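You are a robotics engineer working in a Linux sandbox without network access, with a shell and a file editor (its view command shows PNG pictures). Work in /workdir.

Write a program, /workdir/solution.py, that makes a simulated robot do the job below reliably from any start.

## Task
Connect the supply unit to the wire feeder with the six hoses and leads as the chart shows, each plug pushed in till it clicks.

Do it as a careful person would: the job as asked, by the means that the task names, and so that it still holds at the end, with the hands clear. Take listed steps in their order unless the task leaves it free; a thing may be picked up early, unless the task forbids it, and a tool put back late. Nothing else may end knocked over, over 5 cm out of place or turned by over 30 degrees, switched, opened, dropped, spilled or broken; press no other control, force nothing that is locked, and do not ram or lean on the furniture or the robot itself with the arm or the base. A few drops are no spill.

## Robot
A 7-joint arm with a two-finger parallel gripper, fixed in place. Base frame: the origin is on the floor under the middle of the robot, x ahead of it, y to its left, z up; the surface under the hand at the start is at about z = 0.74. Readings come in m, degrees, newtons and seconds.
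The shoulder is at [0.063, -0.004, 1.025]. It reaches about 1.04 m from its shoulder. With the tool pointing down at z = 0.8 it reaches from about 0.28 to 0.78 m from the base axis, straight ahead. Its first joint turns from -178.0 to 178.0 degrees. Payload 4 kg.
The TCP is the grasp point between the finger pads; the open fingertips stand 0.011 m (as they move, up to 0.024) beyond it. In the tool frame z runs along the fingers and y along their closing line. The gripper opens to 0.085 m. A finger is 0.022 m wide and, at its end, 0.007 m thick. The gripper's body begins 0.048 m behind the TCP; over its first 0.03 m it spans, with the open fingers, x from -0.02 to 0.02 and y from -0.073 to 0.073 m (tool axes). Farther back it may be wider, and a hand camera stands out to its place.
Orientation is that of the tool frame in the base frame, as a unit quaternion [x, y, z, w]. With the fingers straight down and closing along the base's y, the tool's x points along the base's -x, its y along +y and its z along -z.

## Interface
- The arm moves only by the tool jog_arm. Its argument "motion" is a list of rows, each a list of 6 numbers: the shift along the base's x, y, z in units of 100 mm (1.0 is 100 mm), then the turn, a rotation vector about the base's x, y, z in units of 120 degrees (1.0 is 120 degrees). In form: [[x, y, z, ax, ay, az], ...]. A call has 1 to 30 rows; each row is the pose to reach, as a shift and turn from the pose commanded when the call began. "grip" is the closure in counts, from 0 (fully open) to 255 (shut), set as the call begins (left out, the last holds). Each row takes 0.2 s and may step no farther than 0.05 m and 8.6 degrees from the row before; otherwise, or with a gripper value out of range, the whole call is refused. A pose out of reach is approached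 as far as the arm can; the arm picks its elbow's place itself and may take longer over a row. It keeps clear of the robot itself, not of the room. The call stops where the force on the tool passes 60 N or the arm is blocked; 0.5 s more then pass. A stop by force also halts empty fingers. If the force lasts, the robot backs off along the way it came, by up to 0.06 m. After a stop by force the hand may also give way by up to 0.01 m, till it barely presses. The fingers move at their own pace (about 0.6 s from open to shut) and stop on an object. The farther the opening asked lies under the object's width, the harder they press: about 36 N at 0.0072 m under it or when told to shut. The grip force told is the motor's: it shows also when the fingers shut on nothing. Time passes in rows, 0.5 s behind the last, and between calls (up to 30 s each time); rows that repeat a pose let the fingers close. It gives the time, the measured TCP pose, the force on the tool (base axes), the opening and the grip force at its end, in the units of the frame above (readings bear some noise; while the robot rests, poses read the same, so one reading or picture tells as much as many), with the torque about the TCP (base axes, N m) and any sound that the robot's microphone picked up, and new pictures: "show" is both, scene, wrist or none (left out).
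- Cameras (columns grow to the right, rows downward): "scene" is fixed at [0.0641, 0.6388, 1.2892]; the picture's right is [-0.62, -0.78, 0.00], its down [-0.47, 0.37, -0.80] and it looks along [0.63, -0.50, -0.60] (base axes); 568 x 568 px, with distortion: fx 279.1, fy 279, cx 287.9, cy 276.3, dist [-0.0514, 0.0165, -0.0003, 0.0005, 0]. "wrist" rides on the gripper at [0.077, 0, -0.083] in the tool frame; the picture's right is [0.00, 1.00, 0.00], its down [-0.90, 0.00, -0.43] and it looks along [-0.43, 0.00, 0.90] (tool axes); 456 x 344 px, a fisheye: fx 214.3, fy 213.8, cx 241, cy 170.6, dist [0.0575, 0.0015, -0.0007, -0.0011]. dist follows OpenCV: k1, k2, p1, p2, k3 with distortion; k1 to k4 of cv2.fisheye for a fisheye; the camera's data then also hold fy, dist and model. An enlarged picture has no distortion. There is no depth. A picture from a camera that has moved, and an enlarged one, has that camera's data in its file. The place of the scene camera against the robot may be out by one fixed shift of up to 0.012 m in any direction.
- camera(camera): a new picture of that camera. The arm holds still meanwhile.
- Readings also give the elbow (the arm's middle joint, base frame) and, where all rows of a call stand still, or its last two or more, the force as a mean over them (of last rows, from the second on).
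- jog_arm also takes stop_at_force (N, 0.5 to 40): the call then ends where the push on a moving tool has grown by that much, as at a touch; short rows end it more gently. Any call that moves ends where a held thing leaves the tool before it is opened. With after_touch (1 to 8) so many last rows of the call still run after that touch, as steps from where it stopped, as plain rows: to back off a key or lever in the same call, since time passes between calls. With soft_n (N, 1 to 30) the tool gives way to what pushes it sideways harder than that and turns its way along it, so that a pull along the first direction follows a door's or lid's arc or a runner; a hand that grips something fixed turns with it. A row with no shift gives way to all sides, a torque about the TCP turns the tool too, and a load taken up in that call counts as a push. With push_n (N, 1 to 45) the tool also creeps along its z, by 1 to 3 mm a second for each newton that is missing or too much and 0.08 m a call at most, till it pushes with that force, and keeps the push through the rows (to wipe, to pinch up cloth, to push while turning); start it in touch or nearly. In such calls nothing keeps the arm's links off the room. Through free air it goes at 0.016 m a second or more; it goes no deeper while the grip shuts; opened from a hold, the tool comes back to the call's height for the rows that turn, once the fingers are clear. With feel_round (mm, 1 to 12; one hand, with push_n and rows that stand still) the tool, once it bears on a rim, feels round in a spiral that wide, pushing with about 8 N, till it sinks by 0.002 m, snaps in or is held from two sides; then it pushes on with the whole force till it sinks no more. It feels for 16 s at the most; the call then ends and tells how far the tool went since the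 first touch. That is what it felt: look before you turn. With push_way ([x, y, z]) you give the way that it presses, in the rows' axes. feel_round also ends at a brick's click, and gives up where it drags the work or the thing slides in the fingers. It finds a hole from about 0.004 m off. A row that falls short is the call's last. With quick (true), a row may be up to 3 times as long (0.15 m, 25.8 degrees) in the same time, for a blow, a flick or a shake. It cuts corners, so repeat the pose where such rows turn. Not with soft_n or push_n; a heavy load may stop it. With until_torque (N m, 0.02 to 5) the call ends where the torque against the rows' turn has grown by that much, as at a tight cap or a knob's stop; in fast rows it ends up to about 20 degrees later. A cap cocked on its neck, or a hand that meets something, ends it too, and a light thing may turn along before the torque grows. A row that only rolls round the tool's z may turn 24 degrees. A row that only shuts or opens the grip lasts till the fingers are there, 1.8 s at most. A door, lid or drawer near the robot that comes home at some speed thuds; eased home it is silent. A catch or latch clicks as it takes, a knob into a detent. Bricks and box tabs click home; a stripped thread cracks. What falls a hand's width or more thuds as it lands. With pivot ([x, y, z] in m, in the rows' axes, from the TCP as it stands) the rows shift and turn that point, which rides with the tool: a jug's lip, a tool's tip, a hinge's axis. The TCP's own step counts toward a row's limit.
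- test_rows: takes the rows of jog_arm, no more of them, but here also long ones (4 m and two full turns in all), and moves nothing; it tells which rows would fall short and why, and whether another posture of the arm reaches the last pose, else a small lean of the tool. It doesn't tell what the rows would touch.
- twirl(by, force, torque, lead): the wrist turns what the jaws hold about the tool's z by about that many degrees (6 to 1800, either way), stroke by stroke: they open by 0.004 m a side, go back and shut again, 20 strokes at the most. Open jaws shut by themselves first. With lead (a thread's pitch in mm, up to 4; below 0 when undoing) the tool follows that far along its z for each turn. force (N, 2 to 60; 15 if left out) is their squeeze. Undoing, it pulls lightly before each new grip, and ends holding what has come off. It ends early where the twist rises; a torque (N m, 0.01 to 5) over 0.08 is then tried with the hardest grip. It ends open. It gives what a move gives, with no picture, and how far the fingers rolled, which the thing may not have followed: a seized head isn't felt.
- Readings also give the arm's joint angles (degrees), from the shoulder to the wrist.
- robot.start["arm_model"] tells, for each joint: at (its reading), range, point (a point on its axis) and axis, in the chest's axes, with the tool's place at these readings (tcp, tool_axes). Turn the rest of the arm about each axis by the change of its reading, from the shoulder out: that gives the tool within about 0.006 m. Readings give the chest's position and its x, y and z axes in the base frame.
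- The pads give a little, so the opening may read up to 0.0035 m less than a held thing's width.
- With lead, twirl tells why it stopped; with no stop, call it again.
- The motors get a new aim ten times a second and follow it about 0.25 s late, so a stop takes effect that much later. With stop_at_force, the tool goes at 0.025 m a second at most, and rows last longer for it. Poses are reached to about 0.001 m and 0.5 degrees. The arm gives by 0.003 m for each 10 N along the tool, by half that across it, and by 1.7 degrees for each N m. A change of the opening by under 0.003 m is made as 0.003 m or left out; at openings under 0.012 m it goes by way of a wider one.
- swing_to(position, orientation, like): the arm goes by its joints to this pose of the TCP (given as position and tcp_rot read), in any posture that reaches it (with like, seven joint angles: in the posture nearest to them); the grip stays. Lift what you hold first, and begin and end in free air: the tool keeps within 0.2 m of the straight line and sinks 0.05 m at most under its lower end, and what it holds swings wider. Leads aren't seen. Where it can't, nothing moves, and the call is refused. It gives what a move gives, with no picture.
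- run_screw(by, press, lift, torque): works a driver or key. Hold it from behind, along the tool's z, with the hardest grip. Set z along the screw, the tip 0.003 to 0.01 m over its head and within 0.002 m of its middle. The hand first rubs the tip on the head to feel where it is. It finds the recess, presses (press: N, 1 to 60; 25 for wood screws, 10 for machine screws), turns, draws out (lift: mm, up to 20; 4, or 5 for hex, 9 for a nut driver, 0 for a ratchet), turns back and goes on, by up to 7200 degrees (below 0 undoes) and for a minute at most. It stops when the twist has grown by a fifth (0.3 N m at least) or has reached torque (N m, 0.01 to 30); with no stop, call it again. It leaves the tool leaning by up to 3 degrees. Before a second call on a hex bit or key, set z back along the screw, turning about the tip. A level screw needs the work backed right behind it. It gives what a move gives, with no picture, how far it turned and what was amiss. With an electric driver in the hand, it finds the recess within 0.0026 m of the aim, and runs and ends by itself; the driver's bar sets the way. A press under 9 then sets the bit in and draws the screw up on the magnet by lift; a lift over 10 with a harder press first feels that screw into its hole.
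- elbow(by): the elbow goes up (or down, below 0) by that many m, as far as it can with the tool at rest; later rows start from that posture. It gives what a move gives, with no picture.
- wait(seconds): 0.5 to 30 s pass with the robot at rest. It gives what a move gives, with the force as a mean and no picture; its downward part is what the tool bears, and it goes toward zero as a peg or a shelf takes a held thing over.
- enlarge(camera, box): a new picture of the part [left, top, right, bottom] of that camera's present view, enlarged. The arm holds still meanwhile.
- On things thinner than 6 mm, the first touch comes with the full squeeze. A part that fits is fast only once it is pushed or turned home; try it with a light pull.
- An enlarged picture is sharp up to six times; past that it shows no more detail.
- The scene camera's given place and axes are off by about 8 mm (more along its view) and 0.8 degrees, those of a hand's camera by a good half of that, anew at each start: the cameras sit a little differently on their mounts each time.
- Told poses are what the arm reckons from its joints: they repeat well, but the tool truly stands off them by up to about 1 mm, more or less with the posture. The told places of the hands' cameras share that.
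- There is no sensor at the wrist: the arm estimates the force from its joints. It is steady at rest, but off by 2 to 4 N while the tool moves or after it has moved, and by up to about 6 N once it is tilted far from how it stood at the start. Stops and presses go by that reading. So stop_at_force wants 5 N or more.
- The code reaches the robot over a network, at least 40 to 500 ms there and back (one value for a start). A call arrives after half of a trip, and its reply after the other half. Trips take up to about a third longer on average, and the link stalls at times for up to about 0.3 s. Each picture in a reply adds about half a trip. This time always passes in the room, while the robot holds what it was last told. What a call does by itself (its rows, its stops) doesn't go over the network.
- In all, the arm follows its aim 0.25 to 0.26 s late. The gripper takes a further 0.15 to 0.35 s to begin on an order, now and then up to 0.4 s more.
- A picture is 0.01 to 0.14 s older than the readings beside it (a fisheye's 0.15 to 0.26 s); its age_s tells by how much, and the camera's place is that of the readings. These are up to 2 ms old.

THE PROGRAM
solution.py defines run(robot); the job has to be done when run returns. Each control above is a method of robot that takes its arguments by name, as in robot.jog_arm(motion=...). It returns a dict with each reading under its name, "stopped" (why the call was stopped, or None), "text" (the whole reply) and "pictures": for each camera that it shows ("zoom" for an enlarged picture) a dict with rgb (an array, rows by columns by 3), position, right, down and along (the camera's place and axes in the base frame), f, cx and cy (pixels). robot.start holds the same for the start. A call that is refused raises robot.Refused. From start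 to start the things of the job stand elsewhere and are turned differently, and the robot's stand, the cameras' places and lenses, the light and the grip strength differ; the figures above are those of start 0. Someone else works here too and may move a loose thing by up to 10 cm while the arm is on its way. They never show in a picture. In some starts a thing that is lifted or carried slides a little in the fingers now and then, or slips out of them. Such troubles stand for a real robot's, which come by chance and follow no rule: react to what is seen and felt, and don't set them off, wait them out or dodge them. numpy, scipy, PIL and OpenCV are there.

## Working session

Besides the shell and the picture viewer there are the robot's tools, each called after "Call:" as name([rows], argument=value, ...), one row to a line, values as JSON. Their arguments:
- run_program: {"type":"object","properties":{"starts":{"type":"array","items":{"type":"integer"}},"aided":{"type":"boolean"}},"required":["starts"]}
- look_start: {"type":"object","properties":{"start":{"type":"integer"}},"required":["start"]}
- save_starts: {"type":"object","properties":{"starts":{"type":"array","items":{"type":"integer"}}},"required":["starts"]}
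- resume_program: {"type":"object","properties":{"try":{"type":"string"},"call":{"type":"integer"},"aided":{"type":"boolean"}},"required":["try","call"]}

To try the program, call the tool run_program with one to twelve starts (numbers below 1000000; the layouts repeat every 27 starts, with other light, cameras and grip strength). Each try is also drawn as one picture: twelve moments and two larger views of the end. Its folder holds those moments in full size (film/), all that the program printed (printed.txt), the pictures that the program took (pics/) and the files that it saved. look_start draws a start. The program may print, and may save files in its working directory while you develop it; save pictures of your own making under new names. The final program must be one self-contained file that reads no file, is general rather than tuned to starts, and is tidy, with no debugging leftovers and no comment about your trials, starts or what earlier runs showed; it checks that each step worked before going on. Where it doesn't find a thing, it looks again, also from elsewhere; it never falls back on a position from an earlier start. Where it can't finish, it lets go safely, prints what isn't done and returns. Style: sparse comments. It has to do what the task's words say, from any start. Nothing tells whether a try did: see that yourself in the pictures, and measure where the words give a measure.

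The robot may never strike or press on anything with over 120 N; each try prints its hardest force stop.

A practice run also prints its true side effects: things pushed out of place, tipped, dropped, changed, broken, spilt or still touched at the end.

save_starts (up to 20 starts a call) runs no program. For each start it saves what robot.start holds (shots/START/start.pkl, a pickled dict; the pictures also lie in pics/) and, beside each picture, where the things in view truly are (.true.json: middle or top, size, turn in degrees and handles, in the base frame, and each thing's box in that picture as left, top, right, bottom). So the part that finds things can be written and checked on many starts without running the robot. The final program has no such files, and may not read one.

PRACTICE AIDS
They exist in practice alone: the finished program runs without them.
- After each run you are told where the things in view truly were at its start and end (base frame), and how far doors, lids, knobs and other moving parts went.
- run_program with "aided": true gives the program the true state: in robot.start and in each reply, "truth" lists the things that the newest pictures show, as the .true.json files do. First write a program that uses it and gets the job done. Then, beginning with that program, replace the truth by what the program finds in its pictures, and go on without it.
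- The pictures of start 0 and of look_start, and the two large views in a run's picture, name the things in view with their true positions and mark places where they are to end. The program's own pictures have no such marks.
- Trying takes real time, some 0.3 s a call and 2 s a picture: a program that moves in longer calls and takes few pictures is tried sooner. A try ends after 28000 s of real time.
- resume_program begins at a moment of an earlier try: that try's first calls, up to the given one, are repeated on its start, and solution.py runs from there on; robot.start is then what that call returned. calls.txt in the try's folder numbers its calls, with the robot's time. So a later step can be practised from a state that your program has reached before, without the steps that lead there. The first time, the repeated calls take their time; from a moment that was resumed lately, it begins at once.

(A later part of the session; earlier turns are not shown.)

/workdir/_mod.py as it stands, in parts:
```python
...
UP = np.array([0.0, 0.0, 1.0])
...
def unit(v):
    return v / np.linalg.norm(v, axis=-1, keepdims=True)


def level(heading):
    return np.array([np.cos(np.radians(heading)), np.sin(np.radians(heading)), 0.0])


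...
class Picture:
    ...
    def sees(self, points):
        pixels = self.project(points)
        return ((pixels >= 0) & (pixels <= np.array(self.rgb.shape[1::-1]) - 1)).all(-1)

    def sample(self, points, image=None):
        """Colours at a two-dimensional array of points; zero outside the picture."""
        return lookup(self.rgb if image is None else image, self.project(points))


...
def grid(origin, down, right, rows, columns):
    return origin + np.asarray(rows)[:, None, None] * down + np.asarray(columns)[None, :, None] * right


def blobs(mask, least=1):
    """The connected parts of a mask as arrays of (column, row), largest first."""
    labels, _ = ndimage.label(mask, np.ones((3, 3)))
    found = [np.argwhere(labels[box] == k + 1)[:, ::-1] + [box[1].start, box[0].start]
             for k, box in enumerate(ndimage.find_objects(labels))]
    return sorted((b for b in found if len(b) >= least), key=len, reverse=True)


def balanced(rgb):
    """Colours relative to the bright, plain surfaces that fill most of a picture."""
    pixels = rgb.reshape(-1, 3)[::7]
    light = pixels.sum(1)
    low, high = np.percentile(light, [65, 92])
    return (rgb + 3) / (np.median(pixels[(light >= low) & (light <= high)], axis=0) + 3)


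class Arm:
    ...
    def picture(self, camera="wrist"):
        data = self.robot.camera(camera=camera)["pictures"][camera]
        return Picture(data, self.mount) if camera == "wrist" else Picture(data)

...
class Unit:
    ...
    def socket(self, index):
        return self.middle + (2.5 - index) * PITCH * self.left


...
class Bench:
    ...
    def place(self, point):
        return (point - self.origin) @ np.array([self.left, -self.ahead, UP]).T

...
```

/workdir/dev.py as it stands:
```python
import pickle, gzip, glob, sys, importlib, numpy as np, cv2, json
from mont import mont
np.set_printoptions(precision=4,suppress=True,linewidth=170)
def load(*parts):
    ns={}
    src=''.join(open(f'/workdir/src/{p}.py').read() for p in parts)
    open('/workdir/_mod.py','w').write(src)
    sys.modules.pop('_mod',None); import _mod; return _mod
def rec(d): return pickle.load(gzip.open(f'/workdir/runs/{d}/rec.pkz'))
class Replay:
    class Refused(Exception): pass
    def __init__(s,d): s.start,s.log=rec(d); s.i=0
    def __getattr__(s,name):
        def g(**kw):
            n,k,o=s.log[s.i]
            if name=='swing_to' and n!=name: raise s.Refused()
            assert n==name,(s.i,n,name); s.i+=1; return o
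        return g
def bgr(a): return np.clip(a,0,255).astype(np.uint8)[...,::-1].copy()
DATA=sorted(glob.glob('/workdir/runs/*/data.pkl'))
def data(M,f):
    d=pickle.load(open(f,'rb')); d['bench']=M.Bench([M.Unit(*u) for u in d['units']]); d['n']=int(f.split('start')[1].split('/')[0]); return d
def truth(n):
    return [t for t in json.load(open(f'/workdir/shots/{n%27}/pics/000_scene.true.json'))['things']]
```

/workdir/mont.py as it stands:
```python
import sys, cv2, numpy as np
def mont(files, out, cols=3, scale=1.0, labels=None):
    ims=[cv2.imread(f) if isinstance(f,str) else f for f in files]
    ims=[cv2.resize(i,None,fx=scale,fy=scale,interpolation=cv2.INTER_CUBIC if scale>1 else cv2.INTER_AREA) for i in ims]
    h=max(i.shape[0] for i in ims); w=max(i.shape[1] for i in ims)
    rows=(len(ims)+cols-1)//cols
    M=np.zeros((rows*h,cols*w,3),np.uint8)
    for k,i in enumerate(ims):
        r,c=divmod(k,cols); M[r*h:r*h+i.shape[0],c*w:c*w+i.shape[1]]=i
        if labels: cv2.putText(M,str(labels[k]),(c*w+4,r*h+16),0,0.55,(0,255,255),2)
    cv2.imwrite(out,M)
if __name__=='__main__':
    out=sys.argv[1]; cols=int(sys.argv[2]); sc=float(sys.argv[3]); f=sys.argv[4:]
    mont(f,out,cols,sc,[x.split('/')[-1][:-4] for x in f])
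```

View /workdir/v/panels.png

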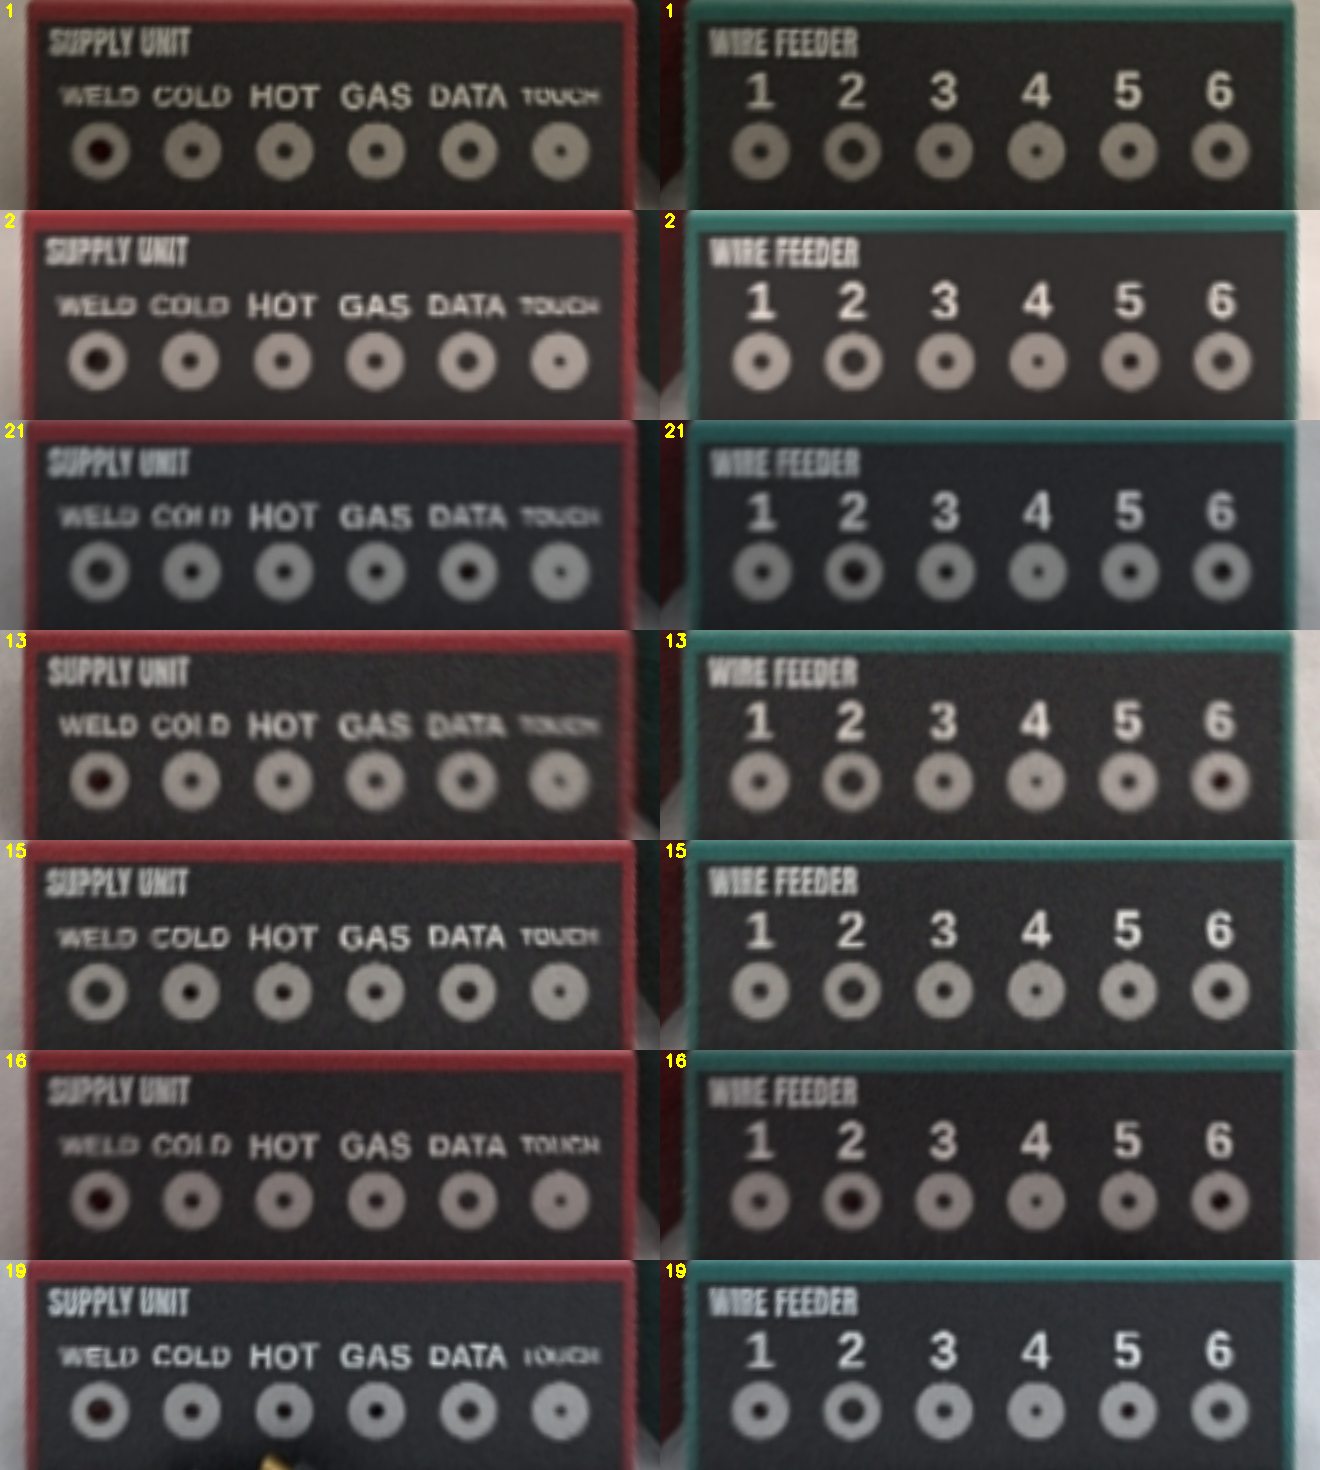

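```bash
cd /workdir && cat > src/c_chart.py <<'E'

# ---------------------------------------------------------------- the chart

COLOURS = {"black": (0.17, 0.17, 0.18), "blue": (0.25, 0.44, 0.85), "red": (0.82, 0.23, 0.22),
           "green": (0.22, 0.55, 0.33), "grey": (0.53, 0.57, 0.64), "yellow": (0.95, 0.78, 0.22)}


def glyph(ink):
    """A word or digit cut out by its outline and brought to a standard size."""
    ink = np.clip(ink / np.percentile(ink, 97), 0, 1)
    ink = cv2.resize(ink, None, fx=4, fy=4, interpolation=cv2.INTER_LINEAR)
    marks = np.concatenate(blobs(ink > 0.5, 60) or [np.array([[0, 0], [3, 3]])])
    (left, top), (right, bottom) = marks.min(0), marks.max(0) + 1
    cut = cv2.resize(ink[top:bottom, left:right], (48, 24), interpolation=cv2.INTER_AREA)
    cut = cv2.GaussianBlur(cut, (0, 0), 1.2)
    cut = cut - cv2.GaussianBlur(cut, (0, 0), 6)
    return unit(cut.ravel() - cut.mean())


def socket_labels(picture, panel):
    rows, columns = np.arange(0.042, 0.0165, -0.0005), np.arange(-0.0225, 0.0226, 0.0005)
    patches = [picture.sample(grid(panel.socket(k), UP, -panel.left, rows, columns)).mean(2) for k in range(6)]
    return np.array([glyph(patch - np.percentile(patch, 20)) for patch in patches])


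def chart_rows(picture):
    """The colour, left label and right label of each bar on the chart, or None."""
    rgb = cv2.GaussianBlur(picture.rgb[::-1, ::-1].copy(), (0, 0), 0.7)
    paper = cv2.morphologyEx(rgb, cv2.MORPH_CLOSE, np.ones((25, 1))) + 1
    ink = 1 - (rgb / paper).min(2)
    bars = [b for b in blobs(ink > 0.3, 300) if np.ptp(b[:, 0]) > 110 and 8 < np.ptp(b[:, 1]) < 30]
    extents = np.array([[b[:, 0].min(), b[:, 0].max()] for b in bars]).reshape(-1, 2)
    groups = [[b for b, e in zip(bars, extents) if abs(e - extent).max() < 14] for extent in extents]
    bars = max(groups, key=len, default=[])
    if len(bars) != 6:
        return None
    half = int(np.ptp([b[:, 1].mean() for b in bars]) / 10)
    rows = []
    for bar in bars:
        left, right = bar[:, 0].min(), bar[:, 0].max()
        span = right - left
        ends = [bar[abs(bar[:, 0] - x) < 0.06 * span] for x in (left, right)]
        y0, y1 = (int(round(end[:, 1].mean())) for end in ends)
        x = left + int(0.05 * span)
        colour = np.median((rgb / paper)[y0 - 2:y0 + 3, x - 3:x + 4], axis=(0, 1))
        word = ink[y0 - half:y0 + half + 1, max(left - int(0.39 * span), 0):left - 6]
        digit = ink[y1 - half:y1 + half + 1, right + 6:right + int(0.22 * span)]
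        if min(word.shape + digit.shape) < 8:
            return None
        rows.append((colour, glyph(word - np.percentile(word, 20)), glyph(digit - np.percentile(digit, 20))))
    return rows


def best_pairing(scores):
    """The best one-to-one pairing and how much worse the next best one is."""
    rows, columns = linear_sum_assignment(-scores)
    others = []
    for row, column in zip(rows, columns):
        barred = scores.copy()
        barred[row, column] = -99
        others.append(barred[linear_sum_assignment(-barred)].sum())
    return columns, scores[rows, columns].sum() - max(others)


def read_chart(picture, labels):
    """For each colour, its socket on the supply unit and on the feeder, and how sure the reading is."""
    rows = chart_rows(picture)
    if rows is None:
        return None, 0.0
    colours, words, digits = (np.array(column) for column in zip(*rows))
    names, sure = best_pairing(-np.linalg.norm(colours[:, None] - list(COLOURS.values()), axis=2))
    (supply, sure_left), (feeder, sure_right) = best_pairing(words @ labels[0].T), best_pairing(digits @ labels[1].T)
    wiring = {list(COLOURS)[n]: (int(s), int(f)) for n, s, f in zip(names, supply, feeder)}
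    return wiring, min(sure, sure_left, sure_right)
E
cat > /tmp/a.py <<'E'
import sys; sys.path.insert(0,'/workdir')
from dev import *
M=load('a_base','b_units','c_chart','s_survey')
for f in DATA:
    d=data(M,f); 
    labels=[M.socket_labels(M.Picture(d['cal'][k],d['mount']),u) for k,u in enumerate(d['bench'].units)]
    p=M.Picture(d['chartz'],d['mount'])
    w,s=M.read_chart(p,labels)
    rows=M.chart_rows(p)
    c,W,D=(np.array(x) for x in zip(*rows))
    print(d['n'],sorted(w.items()),round(s,2),round(M.best_pairing(W@labels[0].T)[1],2),round(M.best_pairing(D@labels[1].T)[1],2))
print(c)
E
python3 /tmp/a.py
```

```text
1 [('black', (0, 1)), ('blue', (1, 2)), ('green', (3, 4)), ('grey', (4, 5)), ('red', (2, 0)), ('yellow', (5, 3))] 0.4 0.55 0.4
2 [('black', (0, 1)), ('blue', (1, 2)), ('green', (3, 4)), ('grey', (4, 5)), ('red', (2, 0)), ('yellow', (5, 3))] 0.41 0.58 0.41
21 [('black', (0, 1)), ('blue', (1, 2)), ('green', (3, 4)), ('grey', (4, 5)), ('red', (2, 0)), ('yellow', (5, 3))] 0.29 0.55 0.29
13 [('black', (0, 1)), ('blue', (1, 2)), ('green', (3, 4)), ('grey', (4, 5)), ('red', (2, 0)), ('yellow', (5, 3))] 0.4 0.5 0.4
15 [('black', (0, 1)), ('blue', (1, 2)), ('green', (3, 4)), ('grey', (4, 5)), ('red', (2, 0)), ('yellow', (5, 3))] 0.34 0.68 0.34
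16 [('black', (0, 1)), ('blue', (1, 2)), ('green', (3, 4)), ('grey', (4, 5)), ('red', (2, 0)), ('yellow', (5, 3))] 0.52 0.54 0.52
19 [('black', (0, 1)), ('blue', (1, 2)), ('green', (3, 4)), ('grey', (4, 5)), ('red', (2, 0)), ('yellow', (5, 3))] 0.57 0.6 0.57
20 [('black', (0, 1)), ('blue', (1, 2)), ('green', (3, 4)), ('grey', (4, 5)), ('red', (2, 0)), ('yellow', (5, 3))] 0.27 0.61 0.27
23 [('black', (0, 1)), ('blue', (1, 2)), ('green', (3, 4)), ('grey', (4, 5)), ('red', (2, 0)), ('yellow', (5, 3))] 0.31 0.53 0.31
24 [('black', (0, 1)), ('blue', (1, 2)), ('green', (3, 4)), ('grey', (4, 5)), ('red', (2, 0)), ('yellow', (5, 3))] 0.27 0.43 0.27
25 [('black', (0, 1)), ('blue', (1, 2)), ('green', (3, 4)), ('grey', (4, 5)), ('red', (2, 0)), ('yellow', (5, 3))] 0.47 0.47 0.55
26 [('black', (0, 1)), ('blue', (1, 2)), ('green', (3, 4)), ('grey', (4, 5)), ('red', (2, 0)), ('yellow', (5, 3))] 0.47 0.63 0.47
5 [('black', (0, 1)), ('blue', (1, 2)), ('green', (3, 4)), ('grey', (4, 5)), ('red', (2, 0)), ('yellow', (5, 3))] 0.38 0.67 0.38
7 [('black', (0, 1)), ('blue', (1, 2)), ('green', (3, 4)), ('grey', (4, 5)), ('red', (2, 0)), ('yellow', (5, 3))] 0.26 0.5 0.26
[[0.9595 0.8025 0.172 ]
 [0.2372 0.4484 0.8423]
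 [0.2363 0.2382 0.2528]
 [0.7957 0.2497 0.2287]
 [0.2482 0.5917 0.3552]
 [0.515  0.5408 0.591 ]]
```

```bash
cd /workdir && cat > /tmp/a.py <<'E'
import sys; sys.path.insert(0,'/workdir')
from dev import *
M=load('a_base','b_units','c_chart','s_survey')
print(truth(1)[0])
ims=[];lab=[]
for f in DATA:
    d=data(M,f)
    if d['n'] in (19,23,16):
        for k in ('Lz','Rz'):
            ims.append(bgr(M.balanced(np.float32(d[k]['rgb']))[::-1,::-1]*210)); lab.append(d['n'])
mont(ims,'v/a.png',2,1.25,lab)
E
python3 /tmp/a.py
```

```text
{'name': 'black current lead', 'centre': [0.506, 0.129, 0.745], 'corners': [[0.509, 0.398, 0.751], [0.502, -0.14, 0.751], [0.502, -0.14, 0.751], [0.509, 0.398, 0.751]], 'top_z': 0.752, 'box': [239, 162, 263, 326]}
```

View /workdir/v/a.png

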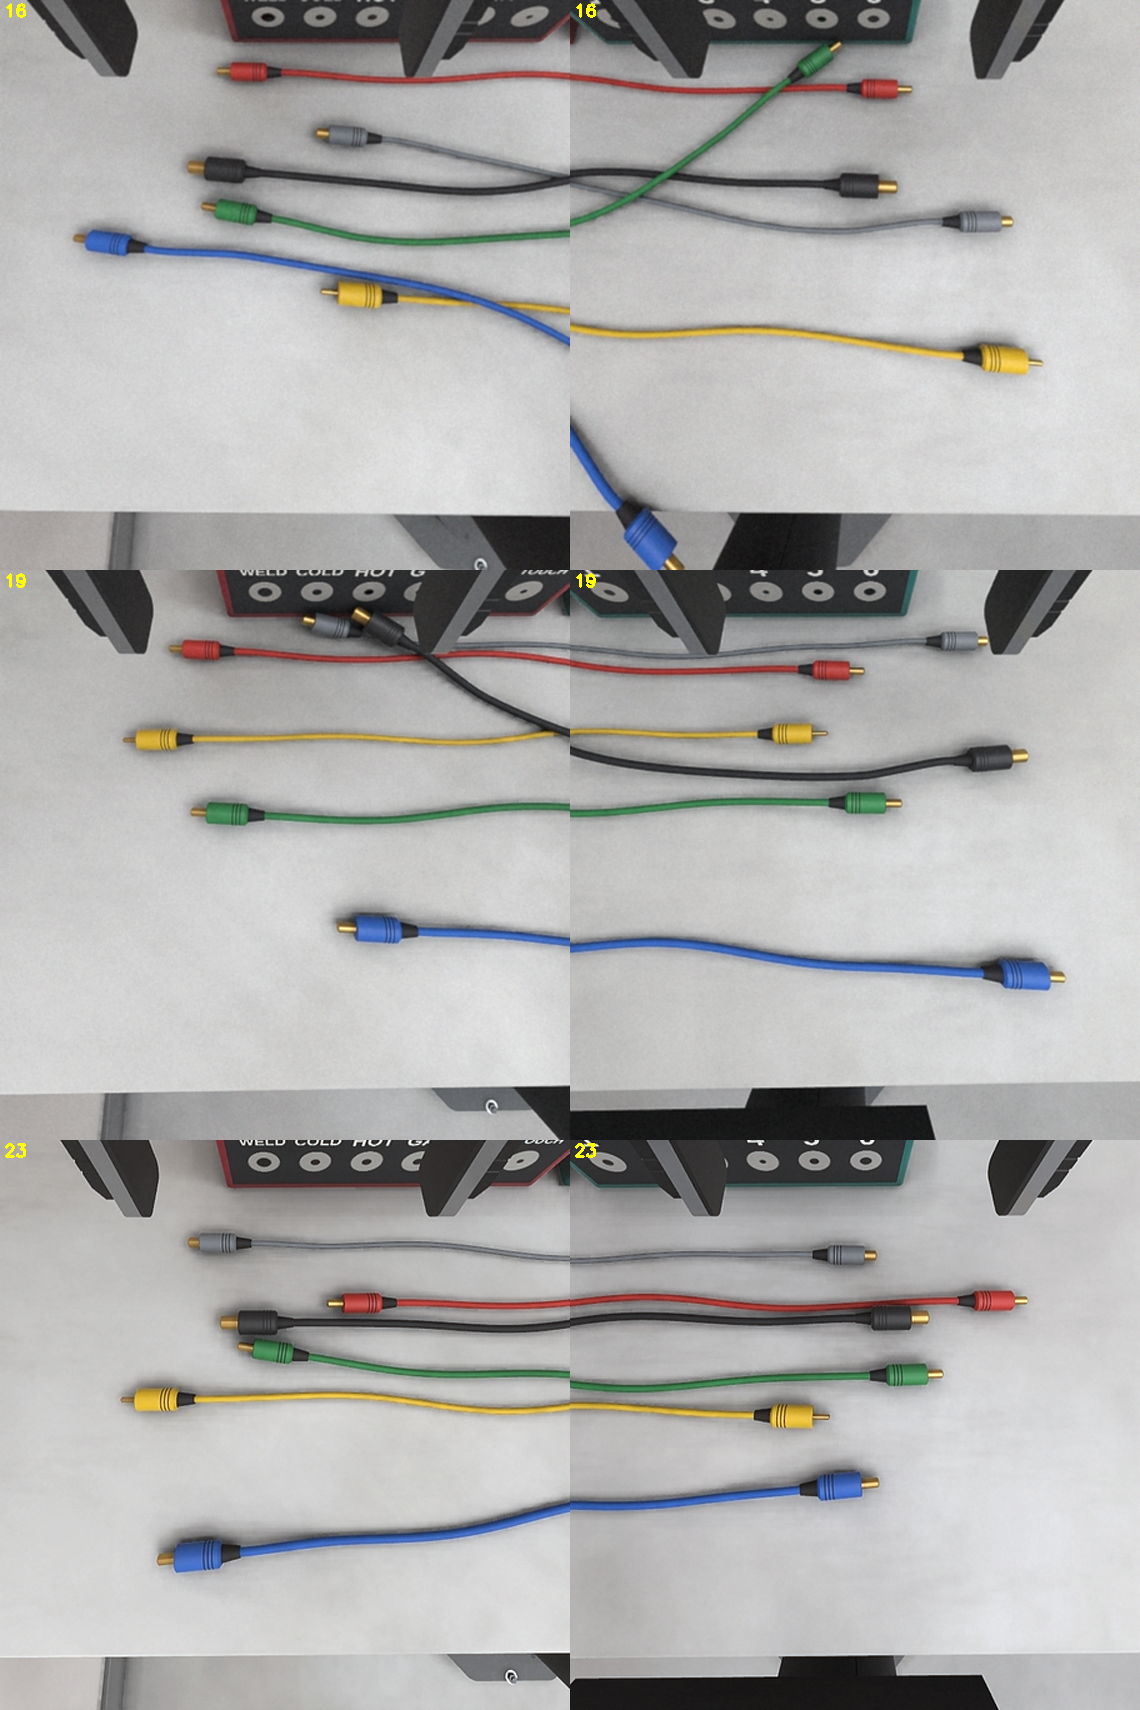

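```bash
cd /workdir && ls runs/006_start0 runs/007* runs/008* | head -70; python3 mont.py v/a.png 4 0.85 $(ls runs/006_start0/g*.png runs/00[78]*/h*.png | head -16)
```

```text
runs/006_start0:
c0.pkl
c0.png
c1.pkl
c1.png
c2.pkl
c2.png
c3.pkl
c3.png
c4.pkl
c4.png
c5.pkl
c5.png
c6.pkl
c6.png
c7.pkl
c7.png
calls.txt
film
film.png
g0.pkl
g0.png
g0z.pkl
g0z.png
g1.pkl
g1.png
g1z.pkl
g1z.png
g2z.pkl
g2z.png
g3.pkl
g3.png
g3z.pkl
g3z.png
g4.pkl
g4.png
g4z.pkl
g4z.png
g5.pkl
g5.png
pics
printed.txt
solution.py

runs/007_start0:
calls.txt
film
film.png
h0z.pkl
h0z.png
h20z.pkl
h20z.png
h21.pkl
h21.png
h22.pkl
h22.png
h23.pkl
h23.png
h3z.pkl
h3z.png
pics
printed.txt
solution.py

runs/008_start0:
calls.txt
film
film.png
h20z.pkl
h20z.png
```

View /workdir/v/a.png

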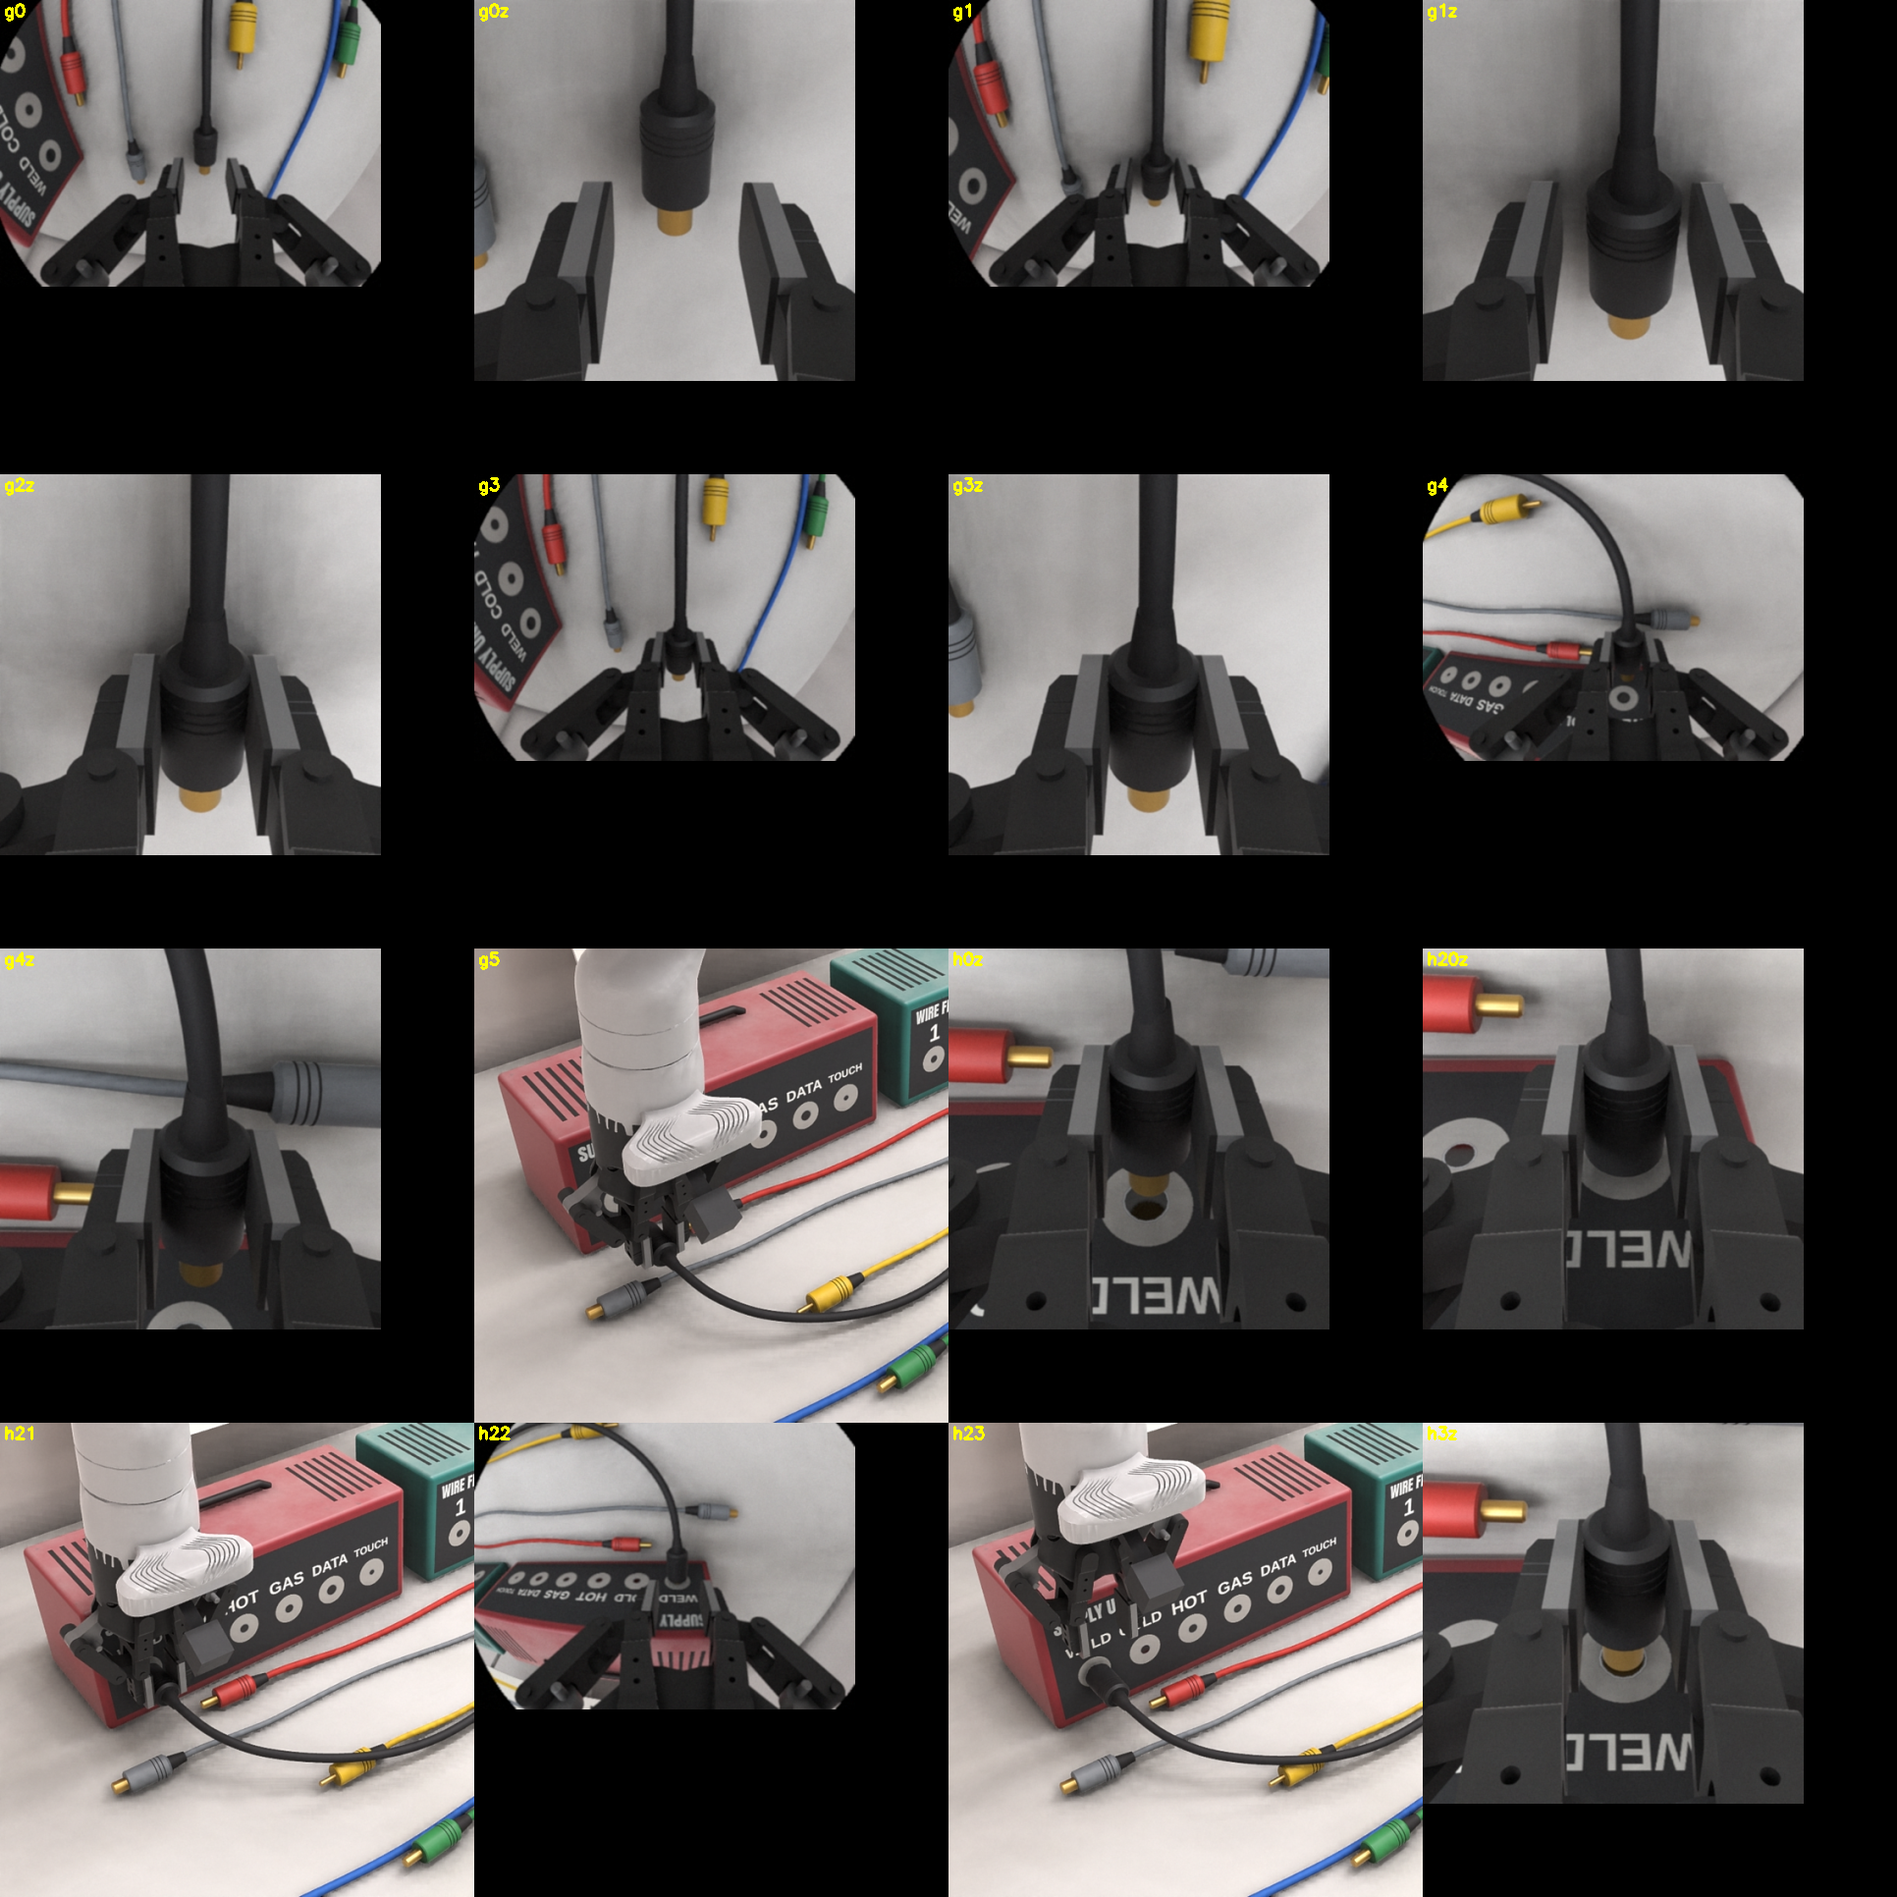

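```bash
cd /workdir && cat > /tmp/a.py <<'E'
import sys; sys.path.insert(0,'/workdir')
from dev import *
M=load('a_base','b_units','c_chart','s_survey')
print([t for t in truth(1) if 'plug' in t['name']][0])
S={}
for f in DATA:
    d=data(M,f)
    T=[t for t in truth(d['n']) if 'plug' in t['name']]
    for k in ('Lz','Rz'):
        p=M.Picture(d[k],d['mount']); B=M.balanced(p.rgb)
        for t in T:
            c=np.array(t['centre'])
            if p.sees(c) and d['bench'].place(c)[1]>0.08:
                pts=M.grid(c,M.level(0),M.level(90),np.arange(-4,5)*.001,np.arange(-4,5)*.001)
                S.setdefault(t['name'],[]).append(np.median(p.sample(pts,B).reshape(-1,3),axis=0))
for k,v in S.items():
    v=np.array(v); L=np.log(v+0.03)
    F=np.c_[L[:,0]-L[:,1],L[:,2]-L[:,1],v.mean(1)]
    print(k,len(v),np.median(v,0),'\n  ',F.min(0),np.median(F,0),F.max(0))
E
python3 /tmp/a.py
```

```text
{'name': 'black plug', 'centre': [0.51, 0.428, 0.751], 'size': [0.022, 0.022, 0.064], 'yaw': 3.0, 'tilt': 90, 'foot_top_z': [0.74, 0.762], 'box': [233, 325, 244, 354]}
black plug 25 [0.3589 0.3631 0.3727] 
   [-0.0273  0.0166  0.2811] [-0.0028  0.0306  0.3665] [0.0143 0.052  0.3959]
blue plug 27 [0.3373 0.5252 0.9191] 
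   [-0.4872  0.4891  0.5281] [-0.4022  0.526   0.5922] [-0.3498  0.5651  0.6549]
green plug 26 [0.3579 0.6763 0.445 ] 
   [-0.6652 -0.4439  0.431 ] [-0.5933 -0.3961  0.4911] [-0.5224 -0.3458  0.5441]
grey plug 16 [0.5558 0.5757 0.607 ] 
   [-0.0445  0.0385  0.5309] [-0.0339  0.0488  0.5795] [-0.0208  0.0675  0.6657]
red plug 4 [0.9229 0.3937 0.3808] 
   [ 0.7878 -0.0343  0.5462] [ 0.7963 -0.0268  0.5658] [ 0.8335 -0.0167  0.5855]
```

```bash
cd /workdir && cat > /tmp/a.py <<'E'
import sys; sys.path.insert(0,'/workdir')
from dev import *
M=load('a_base','b_units','c_chart','s_survey')
ims=[]
for f in DATA:
    d=data(M,f)
    if d['n'] in (23,21,24):
        p=M.Picture(d['Lz'],d['mount']); B=M.balanced(cv2.GaussianBlur(p.rgb,(0,0),1.0))
        L=np.log(B+0.03); a=L[...,0]-L[...,1]; b=L[...,2]-L[...,1]
        cut=lambda x:x[::-1,::-1][40:260,60:330]
        ims+=[cut(bgr(B*210)),cut(bgr(np.dstack([128+(b-a)*700]*3))),cut(bgr(np.dstack([128+(b+a)*100]*3)))]
        print(d['n'],p.rgb.mean())
mont(ims,'v/a.png',3,2)
E
python3 /tmp/a.py
```

```text
21 120.755974
23 136.39595
24 144.5374
```

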